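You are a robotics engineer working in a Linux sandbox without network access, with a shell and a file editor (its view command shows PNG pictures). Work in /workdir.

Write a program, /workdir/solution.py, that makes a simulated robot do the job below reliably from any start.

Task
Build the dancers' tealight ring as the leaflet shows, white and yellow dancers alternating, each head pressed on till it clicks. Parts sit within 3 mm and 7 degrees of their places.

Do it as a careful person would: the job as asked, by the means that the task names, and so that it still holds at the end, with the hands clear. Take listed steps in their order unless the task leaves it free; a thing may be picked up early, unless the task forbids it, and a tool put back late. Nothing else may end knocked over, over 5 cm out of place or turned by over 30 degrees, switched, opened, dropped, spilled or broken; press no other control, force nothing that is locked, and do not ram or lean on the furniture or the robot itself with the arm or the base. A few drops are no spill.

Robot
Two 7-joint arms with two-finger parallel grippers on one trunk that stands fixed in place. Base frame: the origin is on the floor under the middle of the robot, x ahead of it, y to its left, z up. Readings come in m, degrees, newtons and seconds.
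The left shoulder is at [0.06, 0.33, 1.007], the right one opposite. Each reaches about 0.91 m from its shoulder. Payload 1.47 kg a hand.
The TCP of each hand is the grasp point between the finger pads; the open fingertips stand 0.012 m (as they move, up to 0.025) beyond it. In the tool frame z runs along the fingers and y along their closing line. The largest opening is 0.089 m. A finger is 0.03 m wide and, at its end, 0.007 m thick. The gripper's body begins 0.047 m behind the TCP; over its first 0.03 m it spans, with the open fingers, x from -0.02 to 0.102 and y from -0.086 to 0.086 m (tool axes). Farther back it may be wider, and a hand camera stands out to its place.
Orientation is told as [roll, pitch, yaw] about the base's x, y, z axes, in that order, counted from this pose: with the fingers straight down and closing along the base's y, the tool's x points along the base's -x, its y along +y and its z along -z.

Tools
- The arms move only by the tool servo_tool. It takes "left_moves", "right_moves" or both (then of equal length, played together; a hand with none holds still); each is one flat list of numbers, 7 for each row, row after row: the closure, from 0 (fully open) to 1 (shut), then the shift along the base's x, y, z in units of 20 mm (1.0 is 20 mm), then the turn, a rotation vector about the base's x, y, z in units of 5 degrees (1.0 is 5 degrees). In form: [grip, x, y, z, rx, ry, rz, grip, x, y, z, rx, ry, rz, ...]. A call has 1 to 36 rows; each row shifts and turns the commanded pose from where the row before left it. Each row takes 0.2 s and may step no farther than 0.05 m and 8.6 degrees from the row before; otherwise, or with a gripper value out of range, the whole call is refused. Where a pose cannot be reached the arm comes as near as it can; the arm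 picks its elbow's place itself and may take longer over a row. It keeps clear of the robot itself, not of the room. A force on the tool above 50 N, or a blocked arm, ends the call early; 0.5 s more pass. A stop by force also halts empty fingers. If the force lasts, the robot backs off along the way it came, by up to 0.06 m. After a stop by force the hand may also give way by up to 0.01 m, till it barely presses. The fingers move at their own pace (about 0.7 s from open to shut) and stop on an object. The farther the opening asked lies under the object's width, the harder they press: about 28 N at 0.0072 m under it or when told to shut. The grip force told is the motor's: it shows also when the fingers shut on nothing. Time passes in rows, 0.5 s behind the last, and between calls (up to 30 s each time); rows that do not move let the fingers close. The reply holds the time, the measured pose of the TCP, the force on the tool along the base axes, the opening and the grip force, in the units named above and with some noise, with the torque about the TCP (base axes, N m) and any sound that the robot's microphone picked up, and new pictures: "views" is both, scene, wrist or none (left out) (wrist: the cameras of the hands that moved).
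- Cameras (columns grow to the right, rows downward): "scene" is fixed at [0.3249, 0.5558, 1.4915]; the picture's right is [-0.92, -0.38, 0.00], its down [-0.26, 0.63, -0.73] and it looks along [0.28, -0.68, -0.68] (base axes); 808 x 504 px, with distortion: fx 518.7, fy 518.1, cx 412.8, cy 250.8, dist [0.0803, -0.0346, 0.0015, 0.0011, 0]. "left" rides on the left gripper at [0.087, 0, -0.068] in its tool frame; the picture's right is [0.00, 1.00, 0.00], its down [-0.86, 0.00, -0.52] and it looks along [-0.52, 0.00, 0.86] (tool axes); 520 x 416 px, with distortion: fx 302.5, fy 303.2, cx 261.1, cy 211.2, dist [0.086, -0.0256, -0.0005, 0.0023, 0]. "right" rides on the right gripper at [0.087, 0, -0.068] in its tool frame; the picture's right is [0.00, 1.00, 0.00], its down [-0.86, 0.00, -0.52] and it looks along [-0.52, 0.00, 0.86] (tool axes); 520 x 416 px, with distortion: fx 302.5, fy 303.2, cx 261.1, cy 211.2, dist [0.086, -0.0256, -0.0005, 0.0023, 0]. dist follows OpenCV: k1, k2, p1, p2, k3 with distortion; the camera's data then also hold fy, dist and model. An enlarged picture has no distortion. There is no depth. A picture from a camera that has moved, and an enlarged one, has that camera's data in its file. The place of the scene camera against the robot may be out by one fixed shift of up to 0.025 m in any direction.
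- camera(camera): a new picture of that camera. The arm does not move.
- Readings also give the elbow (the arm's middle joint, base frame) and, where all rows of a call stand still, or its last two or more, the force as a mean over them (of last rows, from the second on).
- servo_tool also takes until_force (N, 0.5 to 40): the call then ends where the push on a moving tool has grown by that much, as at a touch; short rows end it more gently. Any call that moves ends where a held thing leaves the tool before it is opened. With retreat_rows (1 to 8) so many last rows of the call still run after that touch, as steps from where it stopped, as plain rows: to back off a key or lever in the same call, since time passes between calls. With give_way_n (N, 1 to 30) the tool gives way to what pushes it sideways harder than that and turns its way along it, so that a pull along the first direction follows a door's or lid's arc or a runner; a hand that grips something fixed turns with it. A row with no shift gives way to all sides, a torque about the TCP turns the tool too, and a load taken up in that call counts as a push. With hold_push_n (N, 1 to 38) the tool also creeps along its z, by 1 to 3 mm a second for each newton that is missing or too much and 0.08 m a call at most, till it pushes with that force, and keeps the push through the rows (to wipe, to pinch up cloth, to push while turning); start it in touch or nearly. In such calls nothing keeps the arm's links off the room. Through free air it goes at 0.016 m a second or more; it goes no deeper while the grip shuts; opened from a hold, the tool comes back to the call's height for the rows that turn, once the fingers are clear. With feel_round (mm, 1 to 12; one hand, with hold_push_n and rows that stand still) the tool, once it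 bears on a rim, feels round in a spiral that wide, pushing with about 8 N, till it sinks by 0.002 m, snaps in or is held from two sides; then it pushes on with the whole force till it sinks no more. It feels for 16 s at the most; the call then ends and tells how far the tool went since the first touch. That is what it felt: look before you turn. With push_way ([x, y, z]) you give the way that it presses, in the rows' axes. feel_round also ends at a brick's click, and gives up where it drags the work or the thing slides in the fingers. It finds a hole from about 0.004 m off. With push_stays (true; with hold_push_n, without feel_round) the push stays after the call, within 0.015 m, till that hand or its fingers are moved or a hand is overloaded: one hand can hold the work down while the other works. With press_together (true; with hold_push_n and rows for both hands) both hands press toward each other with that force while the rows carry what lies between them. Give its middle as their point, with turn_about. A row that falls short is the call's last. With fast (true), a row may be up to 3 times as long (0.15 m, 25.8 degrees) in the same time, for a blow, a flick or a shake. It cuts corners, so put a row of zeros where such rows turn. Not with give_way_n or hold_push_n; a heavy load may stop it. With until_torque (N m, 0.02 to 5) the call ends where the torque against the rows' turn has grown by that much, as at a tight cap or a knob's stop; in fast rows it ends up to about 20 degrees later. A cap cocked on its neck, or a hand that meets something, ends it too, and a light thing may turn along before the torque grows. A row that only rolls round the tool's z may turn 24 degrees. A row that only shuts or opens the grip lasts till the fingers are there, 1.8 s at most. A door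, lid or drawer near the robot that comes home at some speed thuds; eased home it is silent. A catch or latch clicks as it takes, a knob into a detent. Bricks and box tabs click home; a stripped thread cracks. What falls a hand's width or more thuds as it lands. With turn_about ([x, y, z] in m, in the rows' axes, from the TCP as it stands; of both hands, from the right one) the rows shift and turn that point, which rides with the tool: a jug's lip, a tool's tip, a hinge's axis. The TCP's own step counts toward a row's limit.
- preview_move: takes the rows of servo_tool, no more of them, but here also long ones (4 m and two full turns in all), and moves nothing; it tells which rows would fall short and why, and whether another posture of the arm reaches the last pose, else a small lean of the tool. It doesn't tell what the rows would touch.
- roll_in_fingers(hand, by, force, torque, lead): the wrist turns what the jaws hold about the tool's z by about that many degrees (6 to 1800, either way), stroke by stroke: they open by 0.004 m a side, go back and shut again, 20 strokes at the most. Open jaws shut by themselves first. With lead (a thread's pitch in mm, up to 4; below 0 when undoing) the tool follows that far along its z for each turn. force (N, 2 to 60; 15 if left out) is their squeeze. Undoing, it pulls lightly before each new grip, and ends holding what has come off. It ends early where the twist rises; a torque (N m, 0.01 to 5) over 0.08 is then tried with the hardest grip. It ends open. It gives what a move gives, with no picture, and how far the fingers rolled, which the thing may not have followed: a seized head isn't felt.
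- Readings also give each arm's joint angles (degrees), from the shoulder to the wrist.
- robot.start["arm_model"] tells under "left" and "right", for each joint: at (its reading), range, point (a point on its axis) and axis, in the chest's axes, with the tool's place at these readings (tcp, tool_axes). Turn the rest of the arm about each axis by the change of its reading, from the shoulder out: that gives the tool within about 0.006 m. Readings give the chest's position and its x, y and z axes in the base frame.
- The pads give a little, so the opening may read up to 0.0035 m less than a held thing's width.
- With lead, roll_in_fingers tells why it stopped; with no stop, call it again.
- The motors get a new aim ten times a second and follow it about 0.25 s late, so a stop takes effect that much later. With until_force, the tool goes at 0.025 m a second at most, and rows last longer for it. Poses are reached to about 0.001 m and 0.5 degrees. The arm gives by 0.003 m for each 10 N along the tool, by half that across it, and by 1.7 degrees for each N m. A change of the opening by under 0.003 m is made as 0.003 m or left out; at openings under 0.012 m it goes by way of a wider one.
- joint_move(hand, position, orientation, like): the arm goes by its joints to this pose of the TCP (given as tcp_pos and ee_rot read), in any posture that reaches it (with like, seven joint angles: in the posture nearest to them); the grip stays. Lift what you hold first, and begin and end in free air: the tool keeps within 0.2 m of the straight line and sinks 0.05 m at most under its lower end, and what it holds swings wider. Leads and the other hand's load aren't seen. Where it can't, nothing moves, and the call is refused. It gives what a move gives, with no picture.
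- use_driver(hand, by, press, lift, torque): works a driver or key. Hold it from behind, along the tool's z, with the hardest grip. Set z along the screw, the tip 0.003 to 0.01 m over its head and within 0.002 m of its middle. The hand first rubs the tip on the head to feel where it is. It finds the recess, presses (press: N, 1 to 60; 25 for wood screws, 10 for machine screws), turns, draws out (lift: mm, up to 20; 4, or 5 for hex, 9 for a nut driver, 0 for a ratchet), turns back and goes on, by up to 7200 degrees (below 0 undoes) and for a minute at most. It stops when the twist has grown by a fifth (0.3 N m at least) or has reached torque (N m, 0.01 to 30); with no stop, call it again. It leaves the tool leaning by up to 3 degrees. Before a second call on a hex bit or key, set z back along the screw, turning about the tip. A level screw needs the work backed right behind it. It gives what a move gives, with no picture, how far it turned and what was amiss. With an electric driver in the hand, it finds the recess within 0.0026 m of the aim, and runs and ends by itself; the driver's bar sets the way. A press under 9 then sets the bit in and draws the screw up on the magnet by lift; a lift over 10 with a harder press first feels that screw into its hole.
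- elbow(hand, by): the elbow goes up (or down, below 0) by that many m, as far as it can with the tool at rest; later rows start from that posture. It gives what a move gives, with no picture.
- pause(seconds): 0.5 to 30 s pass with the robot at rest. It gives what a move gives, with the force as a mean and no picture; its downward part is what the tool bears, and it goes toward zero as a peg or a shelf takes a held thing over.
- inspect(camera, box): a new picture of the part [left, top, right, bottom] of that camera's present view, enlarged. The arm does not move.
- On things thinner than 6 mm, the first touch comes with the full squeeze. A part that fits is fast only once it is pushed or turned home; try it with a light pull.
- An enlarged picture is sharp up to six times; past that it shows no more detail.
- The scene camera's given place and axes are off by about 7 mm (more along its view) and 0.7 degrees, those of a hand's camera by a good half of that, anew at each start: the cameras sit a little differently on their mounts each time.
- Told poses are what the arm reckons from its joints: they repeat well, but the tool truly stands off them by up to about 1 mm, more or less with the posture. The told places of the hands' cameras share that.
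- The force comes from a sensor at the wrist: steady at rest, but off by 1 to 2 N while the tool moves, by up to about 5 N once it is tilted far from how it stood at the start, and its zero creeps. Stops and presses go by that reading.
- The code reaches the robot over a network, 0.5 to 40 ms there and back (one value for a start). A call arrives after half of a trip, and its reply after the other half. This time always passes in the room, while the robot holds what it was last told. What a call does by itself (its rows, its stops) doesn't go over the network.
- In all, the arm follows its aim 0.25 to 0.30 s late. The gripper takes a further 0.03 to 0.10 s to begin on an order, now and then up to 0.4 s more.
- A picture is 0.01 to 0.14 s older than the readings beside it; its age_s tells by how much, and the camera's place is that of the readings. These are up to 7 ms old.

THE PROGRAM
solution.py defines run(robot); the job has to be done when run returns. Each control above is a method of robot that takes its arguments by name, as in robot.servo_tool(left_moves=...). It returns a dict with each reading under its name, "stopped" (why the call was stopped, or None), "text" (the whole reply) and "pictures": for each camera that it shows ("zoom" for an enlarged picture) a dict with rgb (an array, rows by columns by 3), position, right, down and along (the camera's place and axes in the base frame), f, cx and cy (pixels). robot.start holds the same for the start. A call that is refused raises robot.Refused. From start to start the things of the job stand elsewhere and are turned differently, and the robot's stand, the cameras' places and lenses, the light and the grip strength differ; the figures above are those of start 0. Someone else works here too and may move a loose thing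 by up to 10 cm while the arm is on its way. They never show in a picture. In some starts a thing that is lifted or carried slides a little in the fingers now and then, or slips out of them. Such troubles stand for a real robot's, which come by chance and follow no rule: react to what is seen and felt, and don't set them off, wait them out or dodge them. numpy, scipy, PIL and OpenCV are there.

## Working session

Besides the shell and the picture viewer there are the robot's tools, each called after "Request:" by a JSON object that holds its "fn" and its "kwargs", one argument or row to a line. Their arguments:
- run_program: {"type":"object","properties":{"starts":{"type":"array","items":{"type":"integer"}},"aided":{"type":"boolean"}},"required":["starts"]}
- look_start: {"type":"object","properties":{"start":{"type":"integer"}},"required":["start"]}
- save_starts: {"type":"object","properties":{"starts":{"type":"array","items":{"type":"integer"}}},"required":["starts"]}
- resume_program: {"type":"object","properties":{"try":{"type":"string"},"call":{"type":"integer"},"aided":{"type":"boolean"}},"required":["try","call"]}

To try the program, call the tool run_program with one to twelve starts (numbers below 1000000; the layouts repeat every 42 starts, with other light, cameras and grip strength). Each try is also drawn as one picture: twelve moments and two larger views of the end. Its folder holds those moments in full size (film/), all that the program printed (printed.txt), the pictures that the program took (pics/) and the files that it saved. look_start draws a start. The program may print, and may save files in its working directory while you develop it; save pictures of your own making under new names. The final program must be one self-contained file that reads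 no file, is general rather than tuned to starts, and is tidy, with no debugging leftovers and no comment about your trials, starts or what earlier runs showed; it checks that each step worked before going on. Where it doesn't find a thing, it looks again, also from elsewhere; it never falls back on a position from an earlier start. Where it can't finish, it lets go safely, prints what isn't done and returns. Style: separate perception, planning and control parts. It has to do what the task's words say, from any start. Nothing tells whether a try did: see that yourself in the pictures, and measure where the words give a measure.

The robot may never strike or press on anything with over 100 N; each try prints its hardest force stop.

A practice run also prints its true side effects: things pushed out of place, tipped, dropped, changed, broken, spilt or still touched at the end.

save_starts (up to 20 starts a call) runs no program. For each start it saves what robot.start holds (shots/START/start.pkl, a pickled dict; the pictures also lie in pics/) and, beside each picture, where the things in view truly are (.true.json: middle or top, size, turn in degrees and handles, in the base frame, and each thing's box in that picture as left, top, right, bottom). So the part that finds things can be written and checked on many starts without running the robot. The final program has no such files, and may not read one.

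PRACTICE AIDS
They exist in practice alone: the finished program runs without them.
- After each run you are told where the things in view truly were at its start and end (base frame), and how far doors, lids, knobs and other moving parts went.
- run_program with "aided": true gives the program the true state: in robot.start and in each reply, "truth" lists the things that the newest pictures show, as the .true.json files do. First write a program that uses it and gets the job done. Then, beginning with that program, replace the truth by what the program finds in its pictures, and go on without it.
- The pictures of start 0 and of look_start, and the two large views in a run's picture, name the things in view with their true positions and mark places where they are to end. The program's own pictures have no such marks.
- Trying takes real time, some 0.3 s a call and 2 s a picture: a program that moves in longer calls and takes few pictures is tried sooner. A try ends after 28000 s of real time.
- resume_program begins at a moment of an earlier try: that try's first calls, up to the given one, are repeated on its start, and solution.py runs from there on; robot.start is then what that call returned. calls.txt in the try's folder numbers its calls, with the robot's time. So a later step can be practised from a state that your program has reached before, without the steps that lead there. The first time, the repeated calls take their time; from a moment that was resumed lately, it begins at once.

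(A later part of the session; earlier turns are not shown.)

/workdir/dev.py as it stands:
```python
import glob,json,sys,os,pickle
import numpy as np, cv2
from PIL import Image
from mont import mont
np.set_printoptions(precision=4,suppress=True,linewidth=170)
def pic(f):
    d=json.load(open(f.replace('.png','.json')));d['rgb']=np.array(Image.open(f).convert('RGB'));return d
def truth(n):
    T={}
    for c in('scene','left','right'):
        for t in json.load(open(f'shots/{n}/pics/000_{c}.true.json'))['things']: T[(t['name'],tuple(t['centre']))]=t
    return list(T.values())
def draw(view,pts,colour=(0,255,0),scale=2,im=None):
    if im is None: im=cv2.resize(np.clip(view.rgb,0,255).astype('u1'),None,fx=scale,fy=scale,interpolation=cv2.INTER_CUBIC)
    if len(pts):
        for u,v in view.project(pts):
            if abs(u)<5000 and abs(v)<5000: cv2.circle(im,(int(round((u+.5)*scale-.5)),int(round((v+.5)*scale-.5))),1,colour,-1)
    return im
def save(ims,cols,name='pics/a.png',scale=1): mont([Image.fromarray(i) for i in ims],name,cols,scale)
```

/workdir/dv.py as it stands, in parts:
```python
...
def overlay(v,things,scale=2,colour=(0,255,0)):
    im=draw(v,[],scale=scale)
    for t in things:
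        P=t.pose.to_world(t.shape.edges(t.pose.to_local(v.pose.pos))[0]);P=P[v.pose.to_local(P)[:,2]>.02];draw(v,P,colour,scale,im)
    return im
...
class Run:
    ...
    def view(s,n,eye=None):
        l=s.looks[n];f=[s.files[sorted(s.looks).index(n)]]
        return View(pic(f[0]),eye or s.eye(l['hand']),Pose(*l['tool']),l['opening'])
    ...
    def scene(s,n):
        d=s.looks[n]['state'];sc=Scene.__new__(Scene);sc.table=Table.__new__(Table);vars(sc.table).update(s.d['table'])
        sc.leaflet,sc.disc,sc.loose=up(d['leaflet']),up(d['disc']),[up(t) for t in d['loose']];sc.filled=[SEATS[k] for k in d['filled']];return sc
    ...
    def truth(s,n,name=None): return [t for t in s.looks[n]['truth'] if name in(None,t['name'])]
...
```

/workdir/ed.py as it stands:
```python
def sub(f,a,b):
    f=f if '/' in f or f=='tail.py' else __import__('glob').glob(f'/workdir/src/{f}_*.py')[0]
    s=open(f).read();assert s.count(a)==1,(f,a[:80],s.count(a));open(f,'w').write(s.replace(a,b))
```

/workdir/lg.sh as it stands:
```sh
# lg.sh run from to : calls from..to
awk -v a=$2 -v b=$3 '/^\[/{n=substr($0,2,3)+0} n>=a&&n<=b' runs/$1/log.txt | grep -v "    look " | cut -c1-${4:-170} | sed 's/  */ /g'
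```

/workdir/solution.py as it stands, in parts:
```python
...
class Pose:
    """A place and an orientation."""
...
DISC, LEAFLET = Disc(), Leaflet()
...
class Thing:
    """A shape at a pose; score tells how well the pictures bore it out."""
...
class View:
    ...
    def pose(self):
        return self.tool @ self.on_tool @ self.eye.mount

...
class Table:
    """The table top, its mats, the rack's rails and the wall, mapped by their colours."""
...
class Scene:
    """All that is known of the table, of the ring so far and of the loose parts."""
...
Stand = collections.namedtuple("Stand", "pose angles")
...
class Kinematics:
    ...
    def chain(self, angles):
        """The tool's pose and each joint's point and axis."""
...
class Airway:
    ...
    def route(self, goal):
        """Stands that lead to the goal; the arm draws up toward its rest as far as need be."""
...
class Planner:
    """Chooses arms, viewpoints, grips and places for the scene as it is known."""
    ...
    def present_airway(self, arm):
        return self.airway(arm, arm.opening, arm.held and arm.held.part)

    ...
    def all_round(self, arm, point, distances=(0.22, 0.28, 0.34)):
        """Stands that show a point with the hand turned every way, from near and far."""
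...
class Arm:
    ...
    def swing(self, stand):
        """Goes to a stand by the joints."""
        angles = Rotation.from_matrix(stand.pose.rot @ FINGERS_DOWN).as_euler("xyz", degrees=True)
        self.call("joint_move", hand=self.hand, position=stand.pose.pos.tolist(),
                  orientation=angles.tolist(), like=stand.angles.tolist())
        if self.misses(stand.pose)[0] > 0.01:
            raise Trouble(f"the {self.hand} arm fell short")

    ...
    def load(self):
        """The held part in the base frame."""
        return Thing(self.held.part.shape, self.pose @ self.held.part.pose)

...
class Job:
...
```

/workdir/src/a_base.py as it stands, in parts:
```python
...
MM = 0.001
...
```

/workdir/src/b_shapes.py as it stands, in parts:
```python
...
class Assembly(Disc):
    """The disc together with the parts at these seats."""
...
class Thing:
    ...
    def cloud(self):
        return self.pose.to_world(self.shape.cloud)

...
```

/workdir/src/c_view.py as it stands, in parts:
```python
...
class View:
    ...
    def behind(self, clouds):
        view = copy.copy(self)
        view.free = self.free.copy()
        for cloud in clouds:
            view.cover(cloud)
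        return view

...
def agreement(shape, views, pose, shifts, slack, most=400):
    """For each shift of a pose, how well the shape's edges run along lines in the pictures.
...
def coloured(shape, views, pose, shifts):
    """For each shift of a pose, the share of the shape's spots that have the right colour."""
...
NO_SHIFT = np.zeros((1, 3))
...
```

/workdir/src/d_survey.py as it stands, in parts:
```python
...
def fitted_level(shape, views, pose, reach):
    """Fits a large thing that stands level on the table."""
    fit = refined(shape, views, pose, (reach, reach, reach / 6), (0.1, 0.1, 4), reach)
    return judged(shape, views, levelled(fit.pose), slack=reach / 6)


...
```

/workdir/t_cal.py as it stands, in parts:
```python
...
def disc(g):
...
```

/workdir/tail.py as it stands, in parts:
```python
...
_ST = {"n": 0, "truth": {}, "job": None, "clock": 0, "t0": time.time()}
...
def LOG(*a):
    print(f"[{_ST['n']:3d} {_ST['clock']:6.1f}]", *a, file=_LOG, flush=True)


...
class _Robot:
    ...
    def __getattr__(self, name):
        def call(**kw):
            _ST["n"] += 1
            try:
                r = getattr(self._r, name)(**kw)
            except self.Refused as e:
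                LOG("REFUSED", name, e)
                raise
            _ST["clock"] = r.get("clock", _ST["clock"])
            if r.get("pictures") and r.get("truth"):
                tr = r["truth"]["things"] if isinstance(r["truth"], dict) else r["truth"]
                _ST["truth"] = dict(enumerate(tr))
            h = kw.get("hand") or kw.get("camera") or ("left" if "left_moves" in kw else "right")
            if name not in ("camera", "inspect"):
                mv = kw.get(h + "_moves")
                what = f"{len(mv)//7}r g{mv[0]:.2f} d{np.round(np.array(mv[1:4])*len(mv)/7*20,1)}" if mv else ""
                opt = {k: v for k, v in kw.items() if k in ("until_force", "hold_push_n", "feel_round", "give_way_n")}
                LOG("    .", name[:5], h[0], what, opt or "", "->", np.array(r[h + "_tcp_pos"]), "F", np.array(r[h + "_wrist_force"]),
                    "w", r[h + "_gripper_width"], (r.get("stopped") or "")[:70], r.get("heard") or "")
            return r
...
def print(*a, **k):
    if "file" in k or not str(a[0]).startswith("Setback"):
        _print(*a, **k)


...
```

View /workdir/pics/a.png

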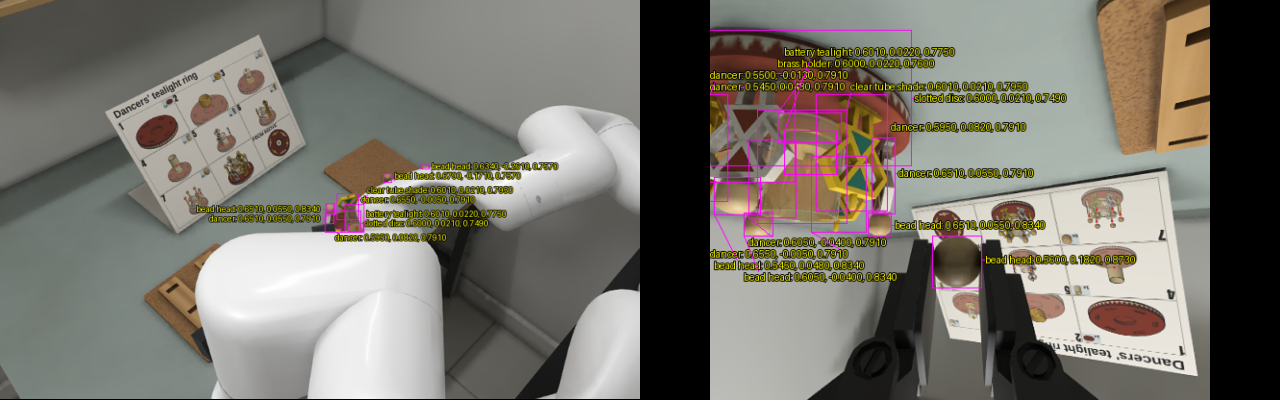

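```bash
cd /workdir && python - <<'E'
from ed import sub
sub('tail.py','''                LOG("REFUSED", name, e)
''','''                LOG("REFUSED", name, e, {k: v if isinstance(v, str) else np.round(v, 3) for k, v in kw.items()}, [np.round(a.angles) for a in _ST["job"].arms])
''')
E
cat > x_tail.py <<'E'

import pickle
np.set_printoptions(precision=3, suppress=True, linewidth=200)
def run(robot):
    old = pickle.load(open("/workdir/runs/018_start57/rec.pkl", "rb"))
    class RB:
        start = dict(robot.start, arm_model=old["start"]["arm_model"], pictures=old["start"]["pictures"]); Refused = robot.Refused
        def __getattr__(s, n): return getattr(robot, n)
    job = Job(RB())
    d = [l for l in old["looks"] if l["n"] == 28][0]["state"]
    sc = job.scene = Scene.__new__(Scene); sc.table = Table.__new__(Table); vars(sc.table).update(old["table"])
    sc.leaflet = Thing(LEAFLET, Pose(*d["leaflet"][1:3])); sc.disc = Thing(DISC, Pose((.5607, .0211, .74), d["disc"][2])); sc.loose, sc.filled = [], []
    pl = job.planner = Planner(sc, job.arms); arm = job.arms[0]
    st = pl.all_round(arm, sc.disc.middle)
    way = pl.present_airway(arm).route(st[0])
    print(arm.angles, [s.angles for s in way])
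    def go(q):
        try:
            arm.swing(Stand(arm.kinematics.chain(q)[0], q)); print("ok", arm.angles, arm.pose.pos); return True
        except Trouble as e:
            print("refused", q); return False
    a, b = arm.angles, way[0].angles
    if not go(b):
        for f in (.25, .5, .75, 1): go(a + f * (b - a))
E
cat src/[a-z]_*.py x_tail.py > solution.py
```

```text
(no output)
```

Request:
{"fn": "resume_program", "kwargs": {
  "try": "018_start57",
  "call": 29
}}

```text
start 57: the program ran to its end; ended at 50 s after 1 calls; force stops 0; side effects: none; picture: runs/019_start57/film.png
truly, at the start (base frame, m): slotted disc middle [0.561, 0.021, 0.749], turned -101.0 degrees; dancer middle [0.47, 0.339, 0.791], turned -94.0 degrees; dancer middle [0.539, 0.334, 0.791], turned -94.0 degrees; dancer middle [0.609, 0.328, 0.791], turned -94.0 degrees; dancer middle [0.603, 0.239, 0.791], turned -94.0 degrees; dancer middle [0.533, 0.244, 0.791], turned -94.0 degrees; dancer middle [0.463, 0.249, 0.791], turned -94.0 degrees; brass holder middle [0.393, -0.141, 0.752], turned -50.0 degrees; battery tealight middle [0.642, -0.377, 0.763], turned 73.0 degrees; clear tube shade middle [0.41, 0.013, 0.777], turned 144.0 degrees; bead head middle [0.419, -0.292, 0.749], turned 20.0 degrees; bead head middle [0.407, -0.246, 0.749], turned 39.0 degrees; bead head middle [0.545, -0.407, 0.749], turned -129.0 degrees; bead head middle [0.383, -0.065, 0.749], turned 71.0 degrees; bead head middle [0.52, -0.23, 0.757], turned -90.0 degrees; bead head middle [0.818, -0.255, 0.749], turned 158.0 degrees
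truly, at the end (base frame, m): slotted disc middle [0.561, 0.021, 0.749], turned -101.0 degrees; dancer middle [0.47, 0.339, 0.791], turned -94.0 degrees; dancer middle [0.539, 0.334, 0.791], turned -94.0 degrees; dancer middle [0.609, 0.328, 0.791], turned -94.0 degrees; dancer middle [0.603, 0.239, 0.791], turned -94.0 degrees; dancer middle [0.533, 0.244, 0.791], turned -94.0 degrees; dancer middle [0.463, 0.249, 0.791], turned -94.0 degrees; brass holder middle [0.393, -0.141, 0.752], turned -50.0 degrees; battery tealight middle [0.642, -0.377, 0.763], turned 73.0 degrees; clear tube shade middle [0.41, 0.013, 0.777], turned 144.0 degrees; bead head middle [0.419, -0.292, 0.749], turned 20.0 degrees; bead head middle [0.407, -0.246, 0.749], turned 39.0 degrees; bead head middle [0.545, -0.407, 0.749], turned -129.0 degrees; bead head middle [0.383, -0.065, 0.749], turned 71.0 degrees; bead head middle [0.52, -0.23, 0.757], turned -90.0 degrees; tealight ring leaflet middle [0.82, 0.053, 0.873], turned -99.0 degrees
[-38.1 -38.4  -0.5 123.3  -0.4  94.9 -38.6] [array([  31.431,   27.75 ,    0.   ,   93.283,   -0.001,   58.972, -150.22 ])]
ok [  29.8   27.9    2.2   93.    -1.5   59.2 -149.3] [0.566 0.02  0.885]
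```

```bash
cd /workdir && bash lg.sh 018_start42 308 326 150 | grep -v " \. " ; bash lg.sh 018_start58 128 142 150 | grep -v " \. "; cat > t1.py <<'E'
from dv import *
ims=[]
for r,ns in (('018_start42',(314,319)),('018_start58',(133,137))):
    R=Run(r)
    for n in ns:
        v=R.view(n);sc=R.scene(n)
        A=Assembly(sc.filled);vs=[v.behind([R.load(n).cloud[::5]])]
        f=fitted_level(A,vs,sc.disc.pose,4*MM)
        print(n,f.score,agreement(A,vs,f.pose,NO_SHIFT,.67*MM),coloured(A,vs,f.pose,NO_SHIFT),f.pose.pos,R.truth(n,'slotted disc')[0]['centre'])
        im=overlay(v,[f],1);im[vs[0].free==0]//=2;ims.append(im[...,::-1])
cv2.imwrite('pics/a.png',np.vstack([np.hstack(ims[:2]),np.hstack(ims[2:])]))
E
python t1.py
```

```text
[310 414.3] in_hand head [ 0.8546 -0.3835 0.8702] lean 1.2 yaw 178.4 sc 0.85 | err [-1.4 -0.5 -0.8] tilt 0 yaw -52.0 change [-0.3 0.2 -0.2] (0.1s)
[312 416.7] in_hand head [0.6651 0.0225 0.8706] lean 0.2 yaw -157.9 sc 0.52 | err [-0.9 -0.5 -1.4] tilt 1 yaw -29.0 change [ 0.3 -0.1 0.1] (0.0s)
[312 416.7] follow_disc disc [0.6051 0.0164 0.749 ] lean 0.0 yaw 6.8 sc 0.35 | err [0.1 0.4 0. ] tilt 0 yaw -83.0 (0.1s)
[312 416.7] seen_at_seat white dancer [0.6656 0.0236 0.7915] lean 0.1 yaw 96.7 sc 0.28 | err [-0.4 -0.4 0.5] tilt 0 yaw -83.0 (0.0s)
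[314 418.7] in_hand head [0.6649 0.0243 0.8601] lean 0.1 yaw -157.8 sc 0.55 | err [-0.1 -0.7 -0.9] tilt 1 yaw -29.0 change [ 0.3 -0.3 0.1] (0.0s)
[314 418.7] follow_disc TROUBLE the disc is not where it was
[314 418.7] !!!! TROUBLE the disc is not where it was @ fill/_insert2/insert/aim/follow_disc
[314 418.7] ==== STEP filled 9 real 584
[317 421.5] find_disc disc [0.6054 0.0169 0.749 ] lean 0.0 yaw 6.5 sc 0.61 | err [0.4 0.9 0. ] tilt 0 yaw -83.0 ; leaflet [ 0.8532 -0.0145 0.8699] l
[317 421.5] ==== STEP filled 9 real 588
[319 423.3] in_hand head [0.6659 0.0238 0.8703] lean 0.2 yaw -158.6 sc 0.53 | err [-0.1 -0.2 -0.7] tilt 1 yaw -30.0 change [-0.2 0. -0.2] (0.0s)
[319 423.3] follow_disc TROUBLE the disc is not where it was
[319 423.3] !!!! TROUBLE the disc is not where it was @ carry_on/_insert2/insert/aim/follow_disc
[319 423.3] ==== STEP filled 9 real 590
[321 425.3] find_disc disc [0.605 0.0164 0.749 ] lean 0.0 yaw 6.4 sc 0.63 | err [0. 0.4 0. ] tilt 0 yaw -83.0 ; leaflet [ 0.8532 -0.0145 0.8699] l
[321 425.3] ==== STEP filled 9 real 593
[323 429.2] in_hand head [ 0.6317 -0.1468 0.8704] lean 0.3 yaw -89.9 sc 0.73 | err [-0.3 -1.8 -1.6] tilt 2 yaw 35.0 change [-0.4 -0.3 -0.4] (0.1s)
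[129 186.8] in_hand tealight [ 0.8938 -0.2353 0.884 ] lean 1.7 yaw -134.1 sc 0.84 | err [-0.2 -1.3 1. ] tilt 0 yaw 116.0 change [-0. 0.3 0.4] (0
[133 191.9] in_hand tealight [0.6018 0.0207 0.8818] lean 0.4 yaw -145.7 sc 0.91 | err [-0.2 -1.3 0.8] tilt 2 yaw 104.0 change [-0.1 -0.2 0.3] (0.1s
[133 191.9] follow_disc TROUBLE the disc is not where it was
[133 191.9] !!!! TROUBLE the disc is not where it was @ fill/_insert2/insert/aim/follow_disc
[133 191.9] ==== STEP filled 1 real 243
[135 194.7] find_disc disc [0.6 0.0194 0.749 ] lean 0.0 yaw 34.5 sc 0.85 | err [-0. -1.6 0. ] tilt 0 yaw -56.0 ; leaflet [0.9127 0.0915 0.8699] 
[135 194.7] ==== STEP filled 1 real 248
[137 197.3] in_hand tealight [0.5998 0.0196 0.884 ] lean 0.4 yaw -145.6 sc 0.92 | err [-0.2 -1.4 0. ] tilt 1 yaw 104.0 change [0.2 0.2 0.4] (0.1s)
[137 197.3] follow_disc TROUBLE the disc is not where it was
[137 197.3] !!!! TROUBLE the disc is not where it was @ carry_on/_insert2/insert/aim/follow_disc
[137 197.3] ==== STEP filled 1 real 254
[139 200.2] find_disc disc [0.6001 0.0192 0.749 ] lean 0.0 yaw 34.5 sc 0.84 | err [ 0.1 -1.8 0. ] tilt 0 yaw -56.0 ; leaflet [0.9127 0.0915 0.8699] 
[139 200.2] ==== STEP filled 1 real 258
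[141 204.8] in_hand tealight [ 0.5705 -0.1487 0.8831] lean 0.1 yaw -90.1 sc 0.84 | err [ 0.5 -1.7 0.1] tilt 1 yaw 159.0 change [-0.6 0.1 -0.1] (0.
314 0.2823902169624332 [0.2824] [0.8333] [0.6052 0.0164 0.74  ] [0.605, 0.016, 0.749]
319 0.30458992837280996 [0.3046] [0.6667] [0.6049 0.0156 0.74  ] [0.605, 0.016, 0.749]
133 0.12681230548678063 [0.1268] [1.] [0.5997 0.0193 0.74  ] [0.6, 0.021, 0.749]
137 0.1502278932122148 [0.1502] [1.] [0.5997 0.0189 0.74  ] [0.6, 0.021, 0.749]
```

View /workdir/pics/a.png

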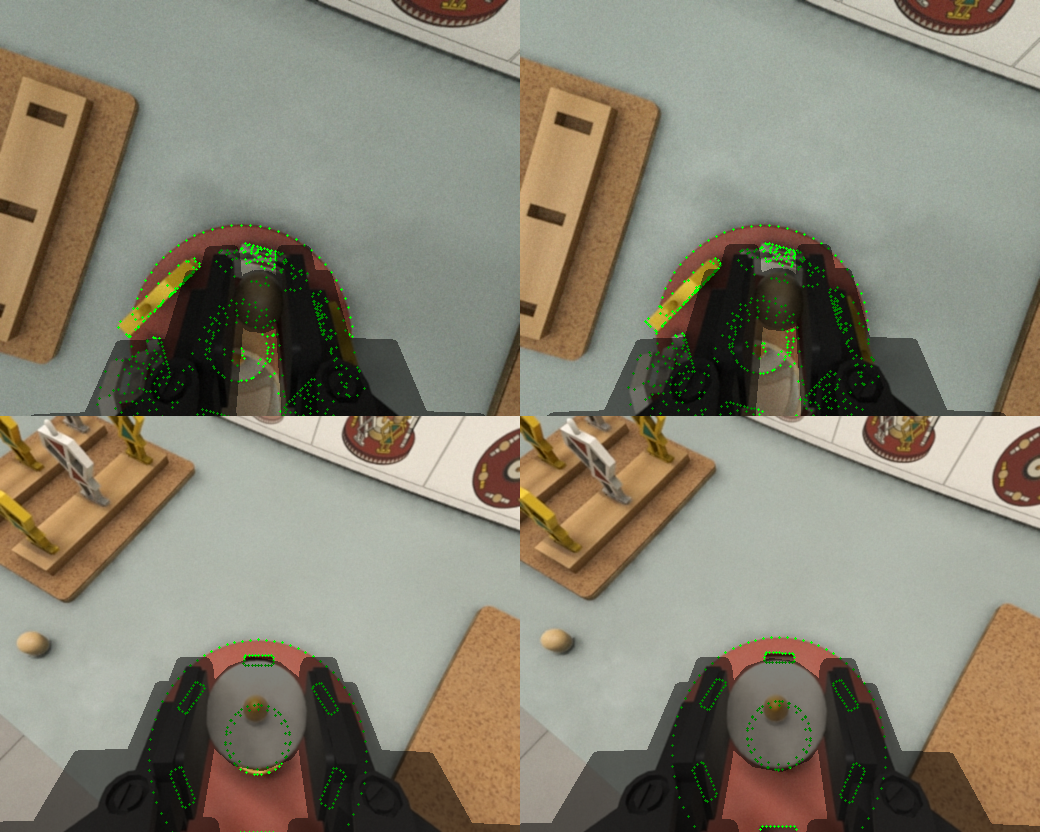

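```bash
cd /workdir && bash lg.sh 018_start42 336 362 185 | grep -v "joint\|follow_disc"; echo; bash lg.sh 018_start58 580 606 185 | grep -v "joint\|follow_disc"
```

```text
[337 449.0] confirmed head [ 0.6327 -0.1442 0.7483] lean 6.2 yaw -89.2 sc 0.00 | err [ 0.7 0.8 -0.7] tilt 0 yaw 35.0 (0.0s)
[338 450.6] . servo r 5r g0.56 d[ -0.6 -0.4 -124.7] -> [ 0.63 -0.1467 0.7928] F [-0.3 0.1 0. ] w 0.0387 
[339 450.6] confirmed head [ 0.6327 -0.1443 0.7483] lean 6.2 yaw -89.2 sc 0.00 | err [ 0.7 0.7 -0.7] tilt 0 yaw 35.0 (0.0s)
[340 451.7] . servo r 2r g0.56 d[ -1.1 0.2 -16.4] -> [ 0.6294 -0.1468 0.7845] F [-0.4 0.3 -0.1] w 0.0387 
[341 453.1] . servo r 2r g0.56 d[ 2.8 2.3 -30.7] {'until_force': 8} -> [ 0.6309 -0.1459 0.7689] F [-0.5 0.6 -0.3] w 0.0387 
[342 454.2] . servo r 2r g1.00 d[0. 0. 0.] -> [ 0.6308 -0.146 0.7689] F [-0.5 0.2 -0.3] w 0.0187 
[343 455.8] . servo r 5r g1.00 d[ 0. 0. 18.8] -> [ 0.6307 -0.146 0.7839] F [-0.3 0.5 -0.4] w 0.0187 
[344 457.6] . servo r 6r g1.00 d[ 0. 0. 129.2] -> [ 0.6306 -0.146 0.8917] F [-0.3 0.3 -0.3] w 0.0187 
[345 457.6] in_hand head [ 0.632 -0.1428 0.8721] lean 6.2 yaw 95.3 sc 0.78 | err [-0. 1.2 -1.9] tilt 6 yaw 35.0 change [-1.6 0.2 -1. ] (0.1s)
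[347 461.5] in_hand head [0.665 0.0217 0.8722] lean 0.2 yaw -98.6 sc 0.70 | err [-0. -2.3 -1.8] tilt 3 yaw -158.0 change [-0.1 -0.3 -0.2] (0.0s)
[347 461.5] seen_at_seat white dancer [0.6654 0.0231 0.7915] lean 0.1 yaw 95.7 sc 0.52 | err [-0.6 -0.9 0.5] tilt 0 yaw -83.0 (0.0s)
[348 462.7] . servo r 2r g1.00 d[ 0.9 2.7 -23.4] -> [0.6662 0.0248 0.8798] F [-0.3 -0.2 -0.4] w 0.0187 
[349 462.7] in_hand head [0.6656 0.0228 0.8603] lean 0.5 yaw -98.7 sc 0.77 | err [-0.4 -2.2 -1.7] tilt 3 yaw -158.0 change [ 0.1 -0.3 -0.1] (0.0s)
[349 462.7] seen_at_seat white dancer [0.6651 0.0233 0.7915] lean 0.1 yaw 95.3 sc 0.56 | err [-0.9 -0.7 0.5] tilt 0 yaw -83.0 (0.0s)
[350 464.2] . servo r 2r g1.00 d[ -0.6 1. -26.6] {'until_force': 8} -> [0.6656 0.0257 0.8663] F [-0.2 0.1 -0.1] w 0.0187 
[351 467.4] . servo r 13r g1.00 d[0. 0. 0.] {'hold_push_n': 3} -> [0.6664 0.0252 0.8626] F [-0.5 0.4 3.1] w 0.0187 
[352 484.2] . servo r 2r g1.00 d[0. 0. 0.] {'hold_push_n': 6, 'feel_round': 4} -> [0.667 0.0254 0.8624] F [-0.1 0.4 5.4] w 0.0187 
[352 484.2] !!!! TROUBLE the head does not go in @ fill/_insert2/insert
[352 484.2] ==== STEP filled 9 real 683
[353 485.4] . servo r 3r g1.00 d[ 0. 0. 41.4] -> [0.666 0.0246 0.8846] F [ 0.2 0.4 -0.4] w 0.0187 
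[354 486.3] . servo r 2r g1.00 d[ 2. 1.6 10.9] -> [0.6671 0.0251 0.8891] F [-0.4 0.1 -0.2] w 0.0187 
[356 488.8] find_disc disc [0.6054 0.0166 0.749 ] lean 0.0 yaw 6.3 sc 0.63 | err [0.4 0.6 0. ] tilt 0 yaw -83.0 ; leaflet [ 0.8532 -0.0145 0.8699] lean 0.0 yaw 1.0 sc 0.87 (0.1s)
[356 488.8] ==== STEP filled 9 real 692
[358 491.3] in_hand head [0.6661 0.0225 0.8699] lean 0.2 yaw 96.5 sc 0.79 | err [ 0.1 1.5 -2.1] tilt 3 yaw 37.0 change [0.6 0.5 0.3] (0.0s)
[358 491.3] seen_at_seat white dancer [0.6657 0.0222 0.7915] lean 0.1 yaw 96.8 sc 0.52 | err [-0.3 -0.8 0.5] tilt 0 yaw -82.0 (0.0s)
[359 492.4] . servo r 2r g1.00 d[ -0.9 -0.9 -18.8] -> [0.6654 0.0207 0.8803] F [-0.2 0.2 -0.1] w 0.0187 
[360 492.4] in_hand head [0.665 0.0225 0.8607] lean 0.4 yaw 96.6 sc 0.64 | err [ 0. 1.5 -1.3] tilt 3 yaw 37.0 change [-0.4 0. -0.2] (0.0s)
[360 492.4] seen_at_seat white dancer [0.6661 0.0224 0.7915] lean 0.2 yaw 97.1 sc 0.55 | err [ 0.1 -0.6 0.5] tilt 0 yaw -82.0 (0.0s)
[361 494.0] . servo r 2r g1.00 d[ 1.8 -0.4 -27.4] {'until_force': 8} -> [0.6661 0.0206 0.8668] F [-0.4 0. -0.1] w 0.0187 
[362 497.2] . servo r 13r g1.00 d[0. 0. 0.] {'hold_push_n': 3} -> [0.6669 0.0214 0.8527] F [-0.6 0.8 3.1] w 0.0187 

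[583 811.1] studied head [ 0.7683 -0.2884 0.7489] lean 10.6 yaw 0.0 sc 0.80 | err [ 0.3 -1.4 -0.1] tilt 90 yaw 167.0 (0.7s)
[583 811.1] with_hole_known 11 [[], [(38, -0.1), (26, -0.12)]] (0.0s)
[583 811.1] transfer right grip [ 4. 0. 34.] pitch 30 open 0.039 [[ 0.765 -0.29 0.774] tilt 24 cam 110 c50] [[0.593 0.081 0.858] tilt 30 cam 4 c32] (0.5s)
[584 813.7] . servo r 2r g0.56 d[0. 0. 0.] -> [ 0.7366 -0.2651 0.8988] F [ 0.4 -0.3 -0.1] w 0.0388 
[586 815.3] confirmed head [ 0.7691 -0.2894 0.7489] lean 10.6 yaw 0.0 sc 0.00 | err [ 1.1 -2.4 -0.1] tilt 90 yaw 167.0 (0.0s)
[587 817.1] . servo r 6r g0.56 d[ 9.4 0.6 -120.1] -> [ 0.764 -0.2895 0.7958] F [ 0.6 -0.3 0.1] w 0.0388 
[588 817.1] confirmed head [ 0.7685 -0.2894 0.749 ] lean 10.6 yaw 0.0 sc 0.00 | err [ 0.5 -2.4 -0. ] tilt 90 yaw 167.0 (0.0s)
[589 818.1] . servo r 2r g0.56 d[ -1.6 0.2 -15.8] -> [ 0.763 -0.2898 0.7876] F [ 0.4 -0.2 -0.1] w 0.0388 
[590 819.5] . servo r 2r g0.56 d[ 5. -1.7 -27.8] {'until_force': 8} -> [ 0.7657 -0.2904 0.7735] F [ 0.7 -0.4 0.1] w 0.0388 
[591 820.9] . servo r 2r g1.00 d[0. 0. 0.] -> [ 0.7657 -0.2904 0.7735] F [ 0.6 -0.4 0. ] w 0.0207 
[592 822.4] . servo r 5r g1.00 d[ 0. 0. 18.8] -> [ 0.7656 -0.2902 0.7893] F [ 0.4 -0.5 -0.4] w 0.0207 
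[593 824.2] . servo r 6r g1.00 d[-12. -0.7 127.2] -> [ 0.7556 -0.2908 0.8954] F [ 0.7 -0.2 -0.1] w 0.0207 
[594 824.2] in_hand head [ 0.7585 -0.2895 0.8711] lean 10.5 yaw -73.7 sc 0.73 | err [ 0.5 -1.5 0.1] tilt 89 yaw 168.0 change [ 0.3 -0.1 -0.1] (0.1s)
[597 829.6] in_hand head [0.5979 0.081 0.8712] lean 0.2 yaw -176.2 sc 0.55 | err [-0.1 -1. 0.2] tilt 92 yaw 68.0 change [1.1 0. 0.5] (0.0s)
[597 829.6] seen_at_seat yellow dancer [0.5961 0.0803 0.7915] lean 0.0 yaw -175.6 sc 0.49 | err [ 0.1 -1.7 0.5] tilt 0 yaw -176.0 (0.0s)
[598 830.8] . servo r 2r g1.00 d[ -3.5 -1.7 -21.5] -> [0.5916 0.0796 0.8855] F [ 0.5 -0.1 0. ] w 0.0207 
[599 830.8] in_hand head [0.5966 0.0801 0.8617] lean 0.3 yaw -175.6 sc 0.55 | err [ 0.6 -0.9 0.7] tilt 92 yaw 68.0 change [ 0.5 0. -0.1] (0.0s)
[599 830.8] seen_at_seat yellow dancer [0.5962 0.0807 0.7915] lean 0.0 yaw -175.8 sc 0.50 | err [ 0.2 -1.3 0.5] tilt 0 yaw -176.0 (0.0s)
[600 832.4] . servo r 2r g1.00 d[ -0.9 1.3 -29.5] {'until_force': 8} -> [0.5913 0.0803 0.8701] F [ 0.4 -0.3 0.1] w 0.0207 
[601 835.6] . servo r 13r g1.00 d[0. 0. 0.] {'hold_push_n': 3} -> [0.5913 0.081 0.8684] F [ 0.2 -0.4 2.7] w 0.0207 
[602 852.5] . servo r 2r g1.00 d[0. 0. 0.] {'hold_push_n': 6, 'feel_round': 4} -> [0.5915 0.0829 0.8682] F [ 0.3 -0.5 6.5] w 0.0207 
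[602 852.5] !!!! TROUBLE the head does not go in @ fill/_insert2/insert
[602 852.5] ==== STEP filled 12 real 1051
[603 853.7] . servo r 3r g1.00 d[ 0. 0. 39.] -> [0.5907 0.0804 0.8885] F [ 0.3 -0.2 -0.1] w 0.0207 
[604 854.7] . servo r 2r g1.00 d[ 1.6 5. 11.4] -> [0.5912 0.0835 0.8936] F [ 0.4 -0.4 0. ] w 0.0207 
[606 856.2] find_disc disc [0.6006 0.0194 0.749 ] lean 0.0 yaw 34.4 sc 0.60 | err [ 0.6 -1.6 0. ] tilt 0 yaw -56.0 ; leaflet [0.9127 0.0915 0.8699] lean 0.0 yaw 4.2 sc 0.83 (0.3s)
[606 856.2] ==== STEP filled 12 real 1056
```

```bash
cd /workdir && ls && wc -l src/*.py
```

```text
build.sh
cover.py
dbuild.sh
dev.py
dv.py
e1.py
ed.py
exp1.py
exp2.py
exp3.py
exp4.py
geo.py
kin.py
lg.sh
lib0.py
lib1.py
lint.py
ll.sh
mont.py
p1.py
pics
proto.py
reg.py
runs
short.sh
shots
solution.py
src
src_bak_017
start0
t1.py
t10.py
t2.py
t3.py
t4.py
t5.py
t6.py
t7.py
t8.py
t9.py
t_cal.py
tail.py
tr.sh
x_tail.py
   113 src/a_base.py
   370 src/b_shapes.py
   296 src/c_view.py
   186 src/d_survey.py
   150 src/e_scene.py
   534 src/f_plan.py
   141 src/g_control.py
   437 src/h_job.py
  2227 total
```

```bash
cd /workdir && cat src/g_control.py
```

```text
# ======================================================================================
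# Control: one arm's moves, its grip and its camera.
# ======================================================================================

class Arm:
    ROW_SHIFT, ROW_TURN = 0.02, 5.0
    HOMES = {"left": (0.27, 0.50, 1.13), "right": (0.48, -0.325, 1.13)}

    def __init__(self, robot, hand):
        self.robot, self.hand = robot, hand
        self.kinematics = Kinematics(robot.start, hand)
        home = Pose(self.HOMES[hand], level_tool(0, 0))
        self.home = Stand(home, self.kinematics.solve(home))
        self.eye = Eye()
        self.closure = 0.0
        self.held = None
        self.clicks = 0
        self.note(robot.start)
        self.lens = self.view(robot.start["pictures"][hand])

    def note(self, reply):
        rot = Rotation.from_euler("xyz", reply[f"{self.hand}_ee_rot"], degrees=True).as_matrix()
        self.pose = Pose(reply[f"{self.hand}_tcp_pos"], rot @ FINGERS_DOWN)
        self.angles = np.array(reply[f"{self.hand}_joint angles"], float)
        self.opening = float(np.clip(reply[f"{self.hand}_gripper_width"], 0, WIDEST))
        self.clicks += "snap" in str(reply.get("heard"))
        self.stop = reply.get("stopped") or ""

    def call(self, control, **arguments):
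        try:
            reply = getattr(self.robot, control)(**arguments)
        except self.robot.Refused as refusal:
            raise Trouble(f"the robot refused a move: {refusal}") from refusal
        self.note(reply)
        if self.held and ("left the tool" in self.stop or self.opening < self.held.width - 5 * MM):
            shape, self.held = self.held.part.shape, None
            raise Trouble(f"the {shape.name} slipped out of the fingers", shape)
        if "its limit" in self.stop or "blocked" in self.stop:
            raise Trouble(f"the {self.hand} hand met something")
        return reply

    def rows(self, count, shift=np.zeros(3), twist=np.zeros(3), rest=0, **options):
        row = [self.closure, *(shift / count / self.ROW_SHIFT), *(twist / count / self.ROW_TURN)]
        moves = [float(number) for number in row] * count + [self.closure, 0, 0, 0, 0, 0, 0] * rest
        self.call("servo_tool", views="none", **{f"{self.hand}_moves": moves}, **options)

    def line(self, goal, touch=None, pace=0.025):
        """Moves straight to a pose; tells whether a touch of that many newtons came first."""
        shift, twist = goal.pos - self.pose.pos, turn_between(self.pose.rot, goal.rot)
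        count = int(min(35, max(np.linalg.norm(shift) / pace, np.linalg.norm(twist) / 6) + 1))
        self.rows(count, shift, twist, rest=1, **({"until_force": touch} if touch else {}))
        return bool(self.stop)

    def misses(self, goal):
        return (float(np.linalg.norm(goal.pos - self.pose.pos)),
                float(np.linalg.norm(turn_between(self.pose.rot, goal.rot))))

    def move(self, goal, guarded=False, within=2.5 * MM):
        """Moves straight to a pose through what should be free air."""
        for _ in range(3):
            touched = self.line(goal, touch=8 if guarded else None)
            shift, twist = self.misses(goal)
            if shift < (3 * MM if touched else within) and twist < 1:
                return
            if touched:
                raise Trouble(f"the {self.hand} hand met something")
        if shift > 4 * MM or twist > 2:
            raise Trouble(f"the {self.hand} arm fell short")

    def swing(self, stand):
        """Goes to a stand by the joints."""
        angles = Rotation.from_matrix(stand.pose.rot @ FINGERS_DOWN).as_euler("xyz", degrees=True)
        self.call("joint_move", hand=self.hand, position=stand.pose.pos.tolist(),
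                  orientation=angles.tolist(), like=stand.angles.tolist())
        if self.misses(stand.pose)[0] > 0.01:
            raise Trouble(f"the {self.hand} arm fell short")

    def press(self, force, seconds, **options):
        """Bears down with a force, following whatever gives way."""
        self.rows(int(round(seconds / 0.2)), hold_push_n=force, push_way=[0, 0, -1], **options)

    def press_till_click(self):
        """Bears down ever harder and then eases off; tells whether a click was heard.

        The arm gives sideways under the push, which is made up for on the way.
        """
        spot, offset, clicks = self.pose.pos, np.zeros(3), self.clicks
        for force in (4, 10, 15, 19, 23, 27):
            drift = at_height(spot - self.pose.pos, 0)
            self.press(force, 1.0, shift=drift)
            offset = offset + drift
            if self.clicks > clicks:
                break
        self.press(1, 1.2, shift=-offset)
        self.line(self.pose.shifted(UP * 0.015), pace=5 * MM)
        return self.clicks > clicks

    def lower_and_open(self):
        """Lets go of a part once it bears on whatever is below it."""
        if self.held:
            drop = self.load().cloud[:, 2].min() - TABLE
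            self.line(self.pose.shifted(-UP * drop), touch=3)
        self.open_to(self.opening + 0.012)

    def open_to(self, opening):
        self.held = None
        closure = float(np.clip(1 - opening / WIDEST, 0, 1))
        if abs(closure - self.closure) > 0.01:
            self.closure = closure
            self.rows(2)

    def shut(self):
        self.closure = 1.0
        self.rows(2)

    def view(self, picture):
        return View(picture, self.eye, self.pose, self.opening)

    def look(self, point=None, size=None):
        """A picture; given a point and a size, one enlarged to show about that much round it."""
        if point is not None:
            lens = self.lens.from_hand(self.pose)
            whole = np.array(lens.free.shape[::-1])
            half = whole / 2 * max(size * lens.scale(point) / whole[1], 1 / 5)
            if half[0] < 0.4 * whole[0]:
                centre = np.clip(lens.project(point), half, whole - half)
                box = np.rint([centre - half, centre + half]).astype(int).ravel().tolist()
                return self.view(self.robot.inspect(camera=self.hand, box=box)["pictures"]["zoom"])
        return self.view(self.robot.camera(camera=self.hand)["pictures"][self.hand])

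    def load(self):
        """The held part in the base frame."""
        return Thing(self.held.part.shape, self.pose @ self.held.part.pose)

    def grip(self):
        return Grip(self.held.part.pose.inverse(), self.held.width, 0)


Held = collections.namedtuple("Held", "part width")
```

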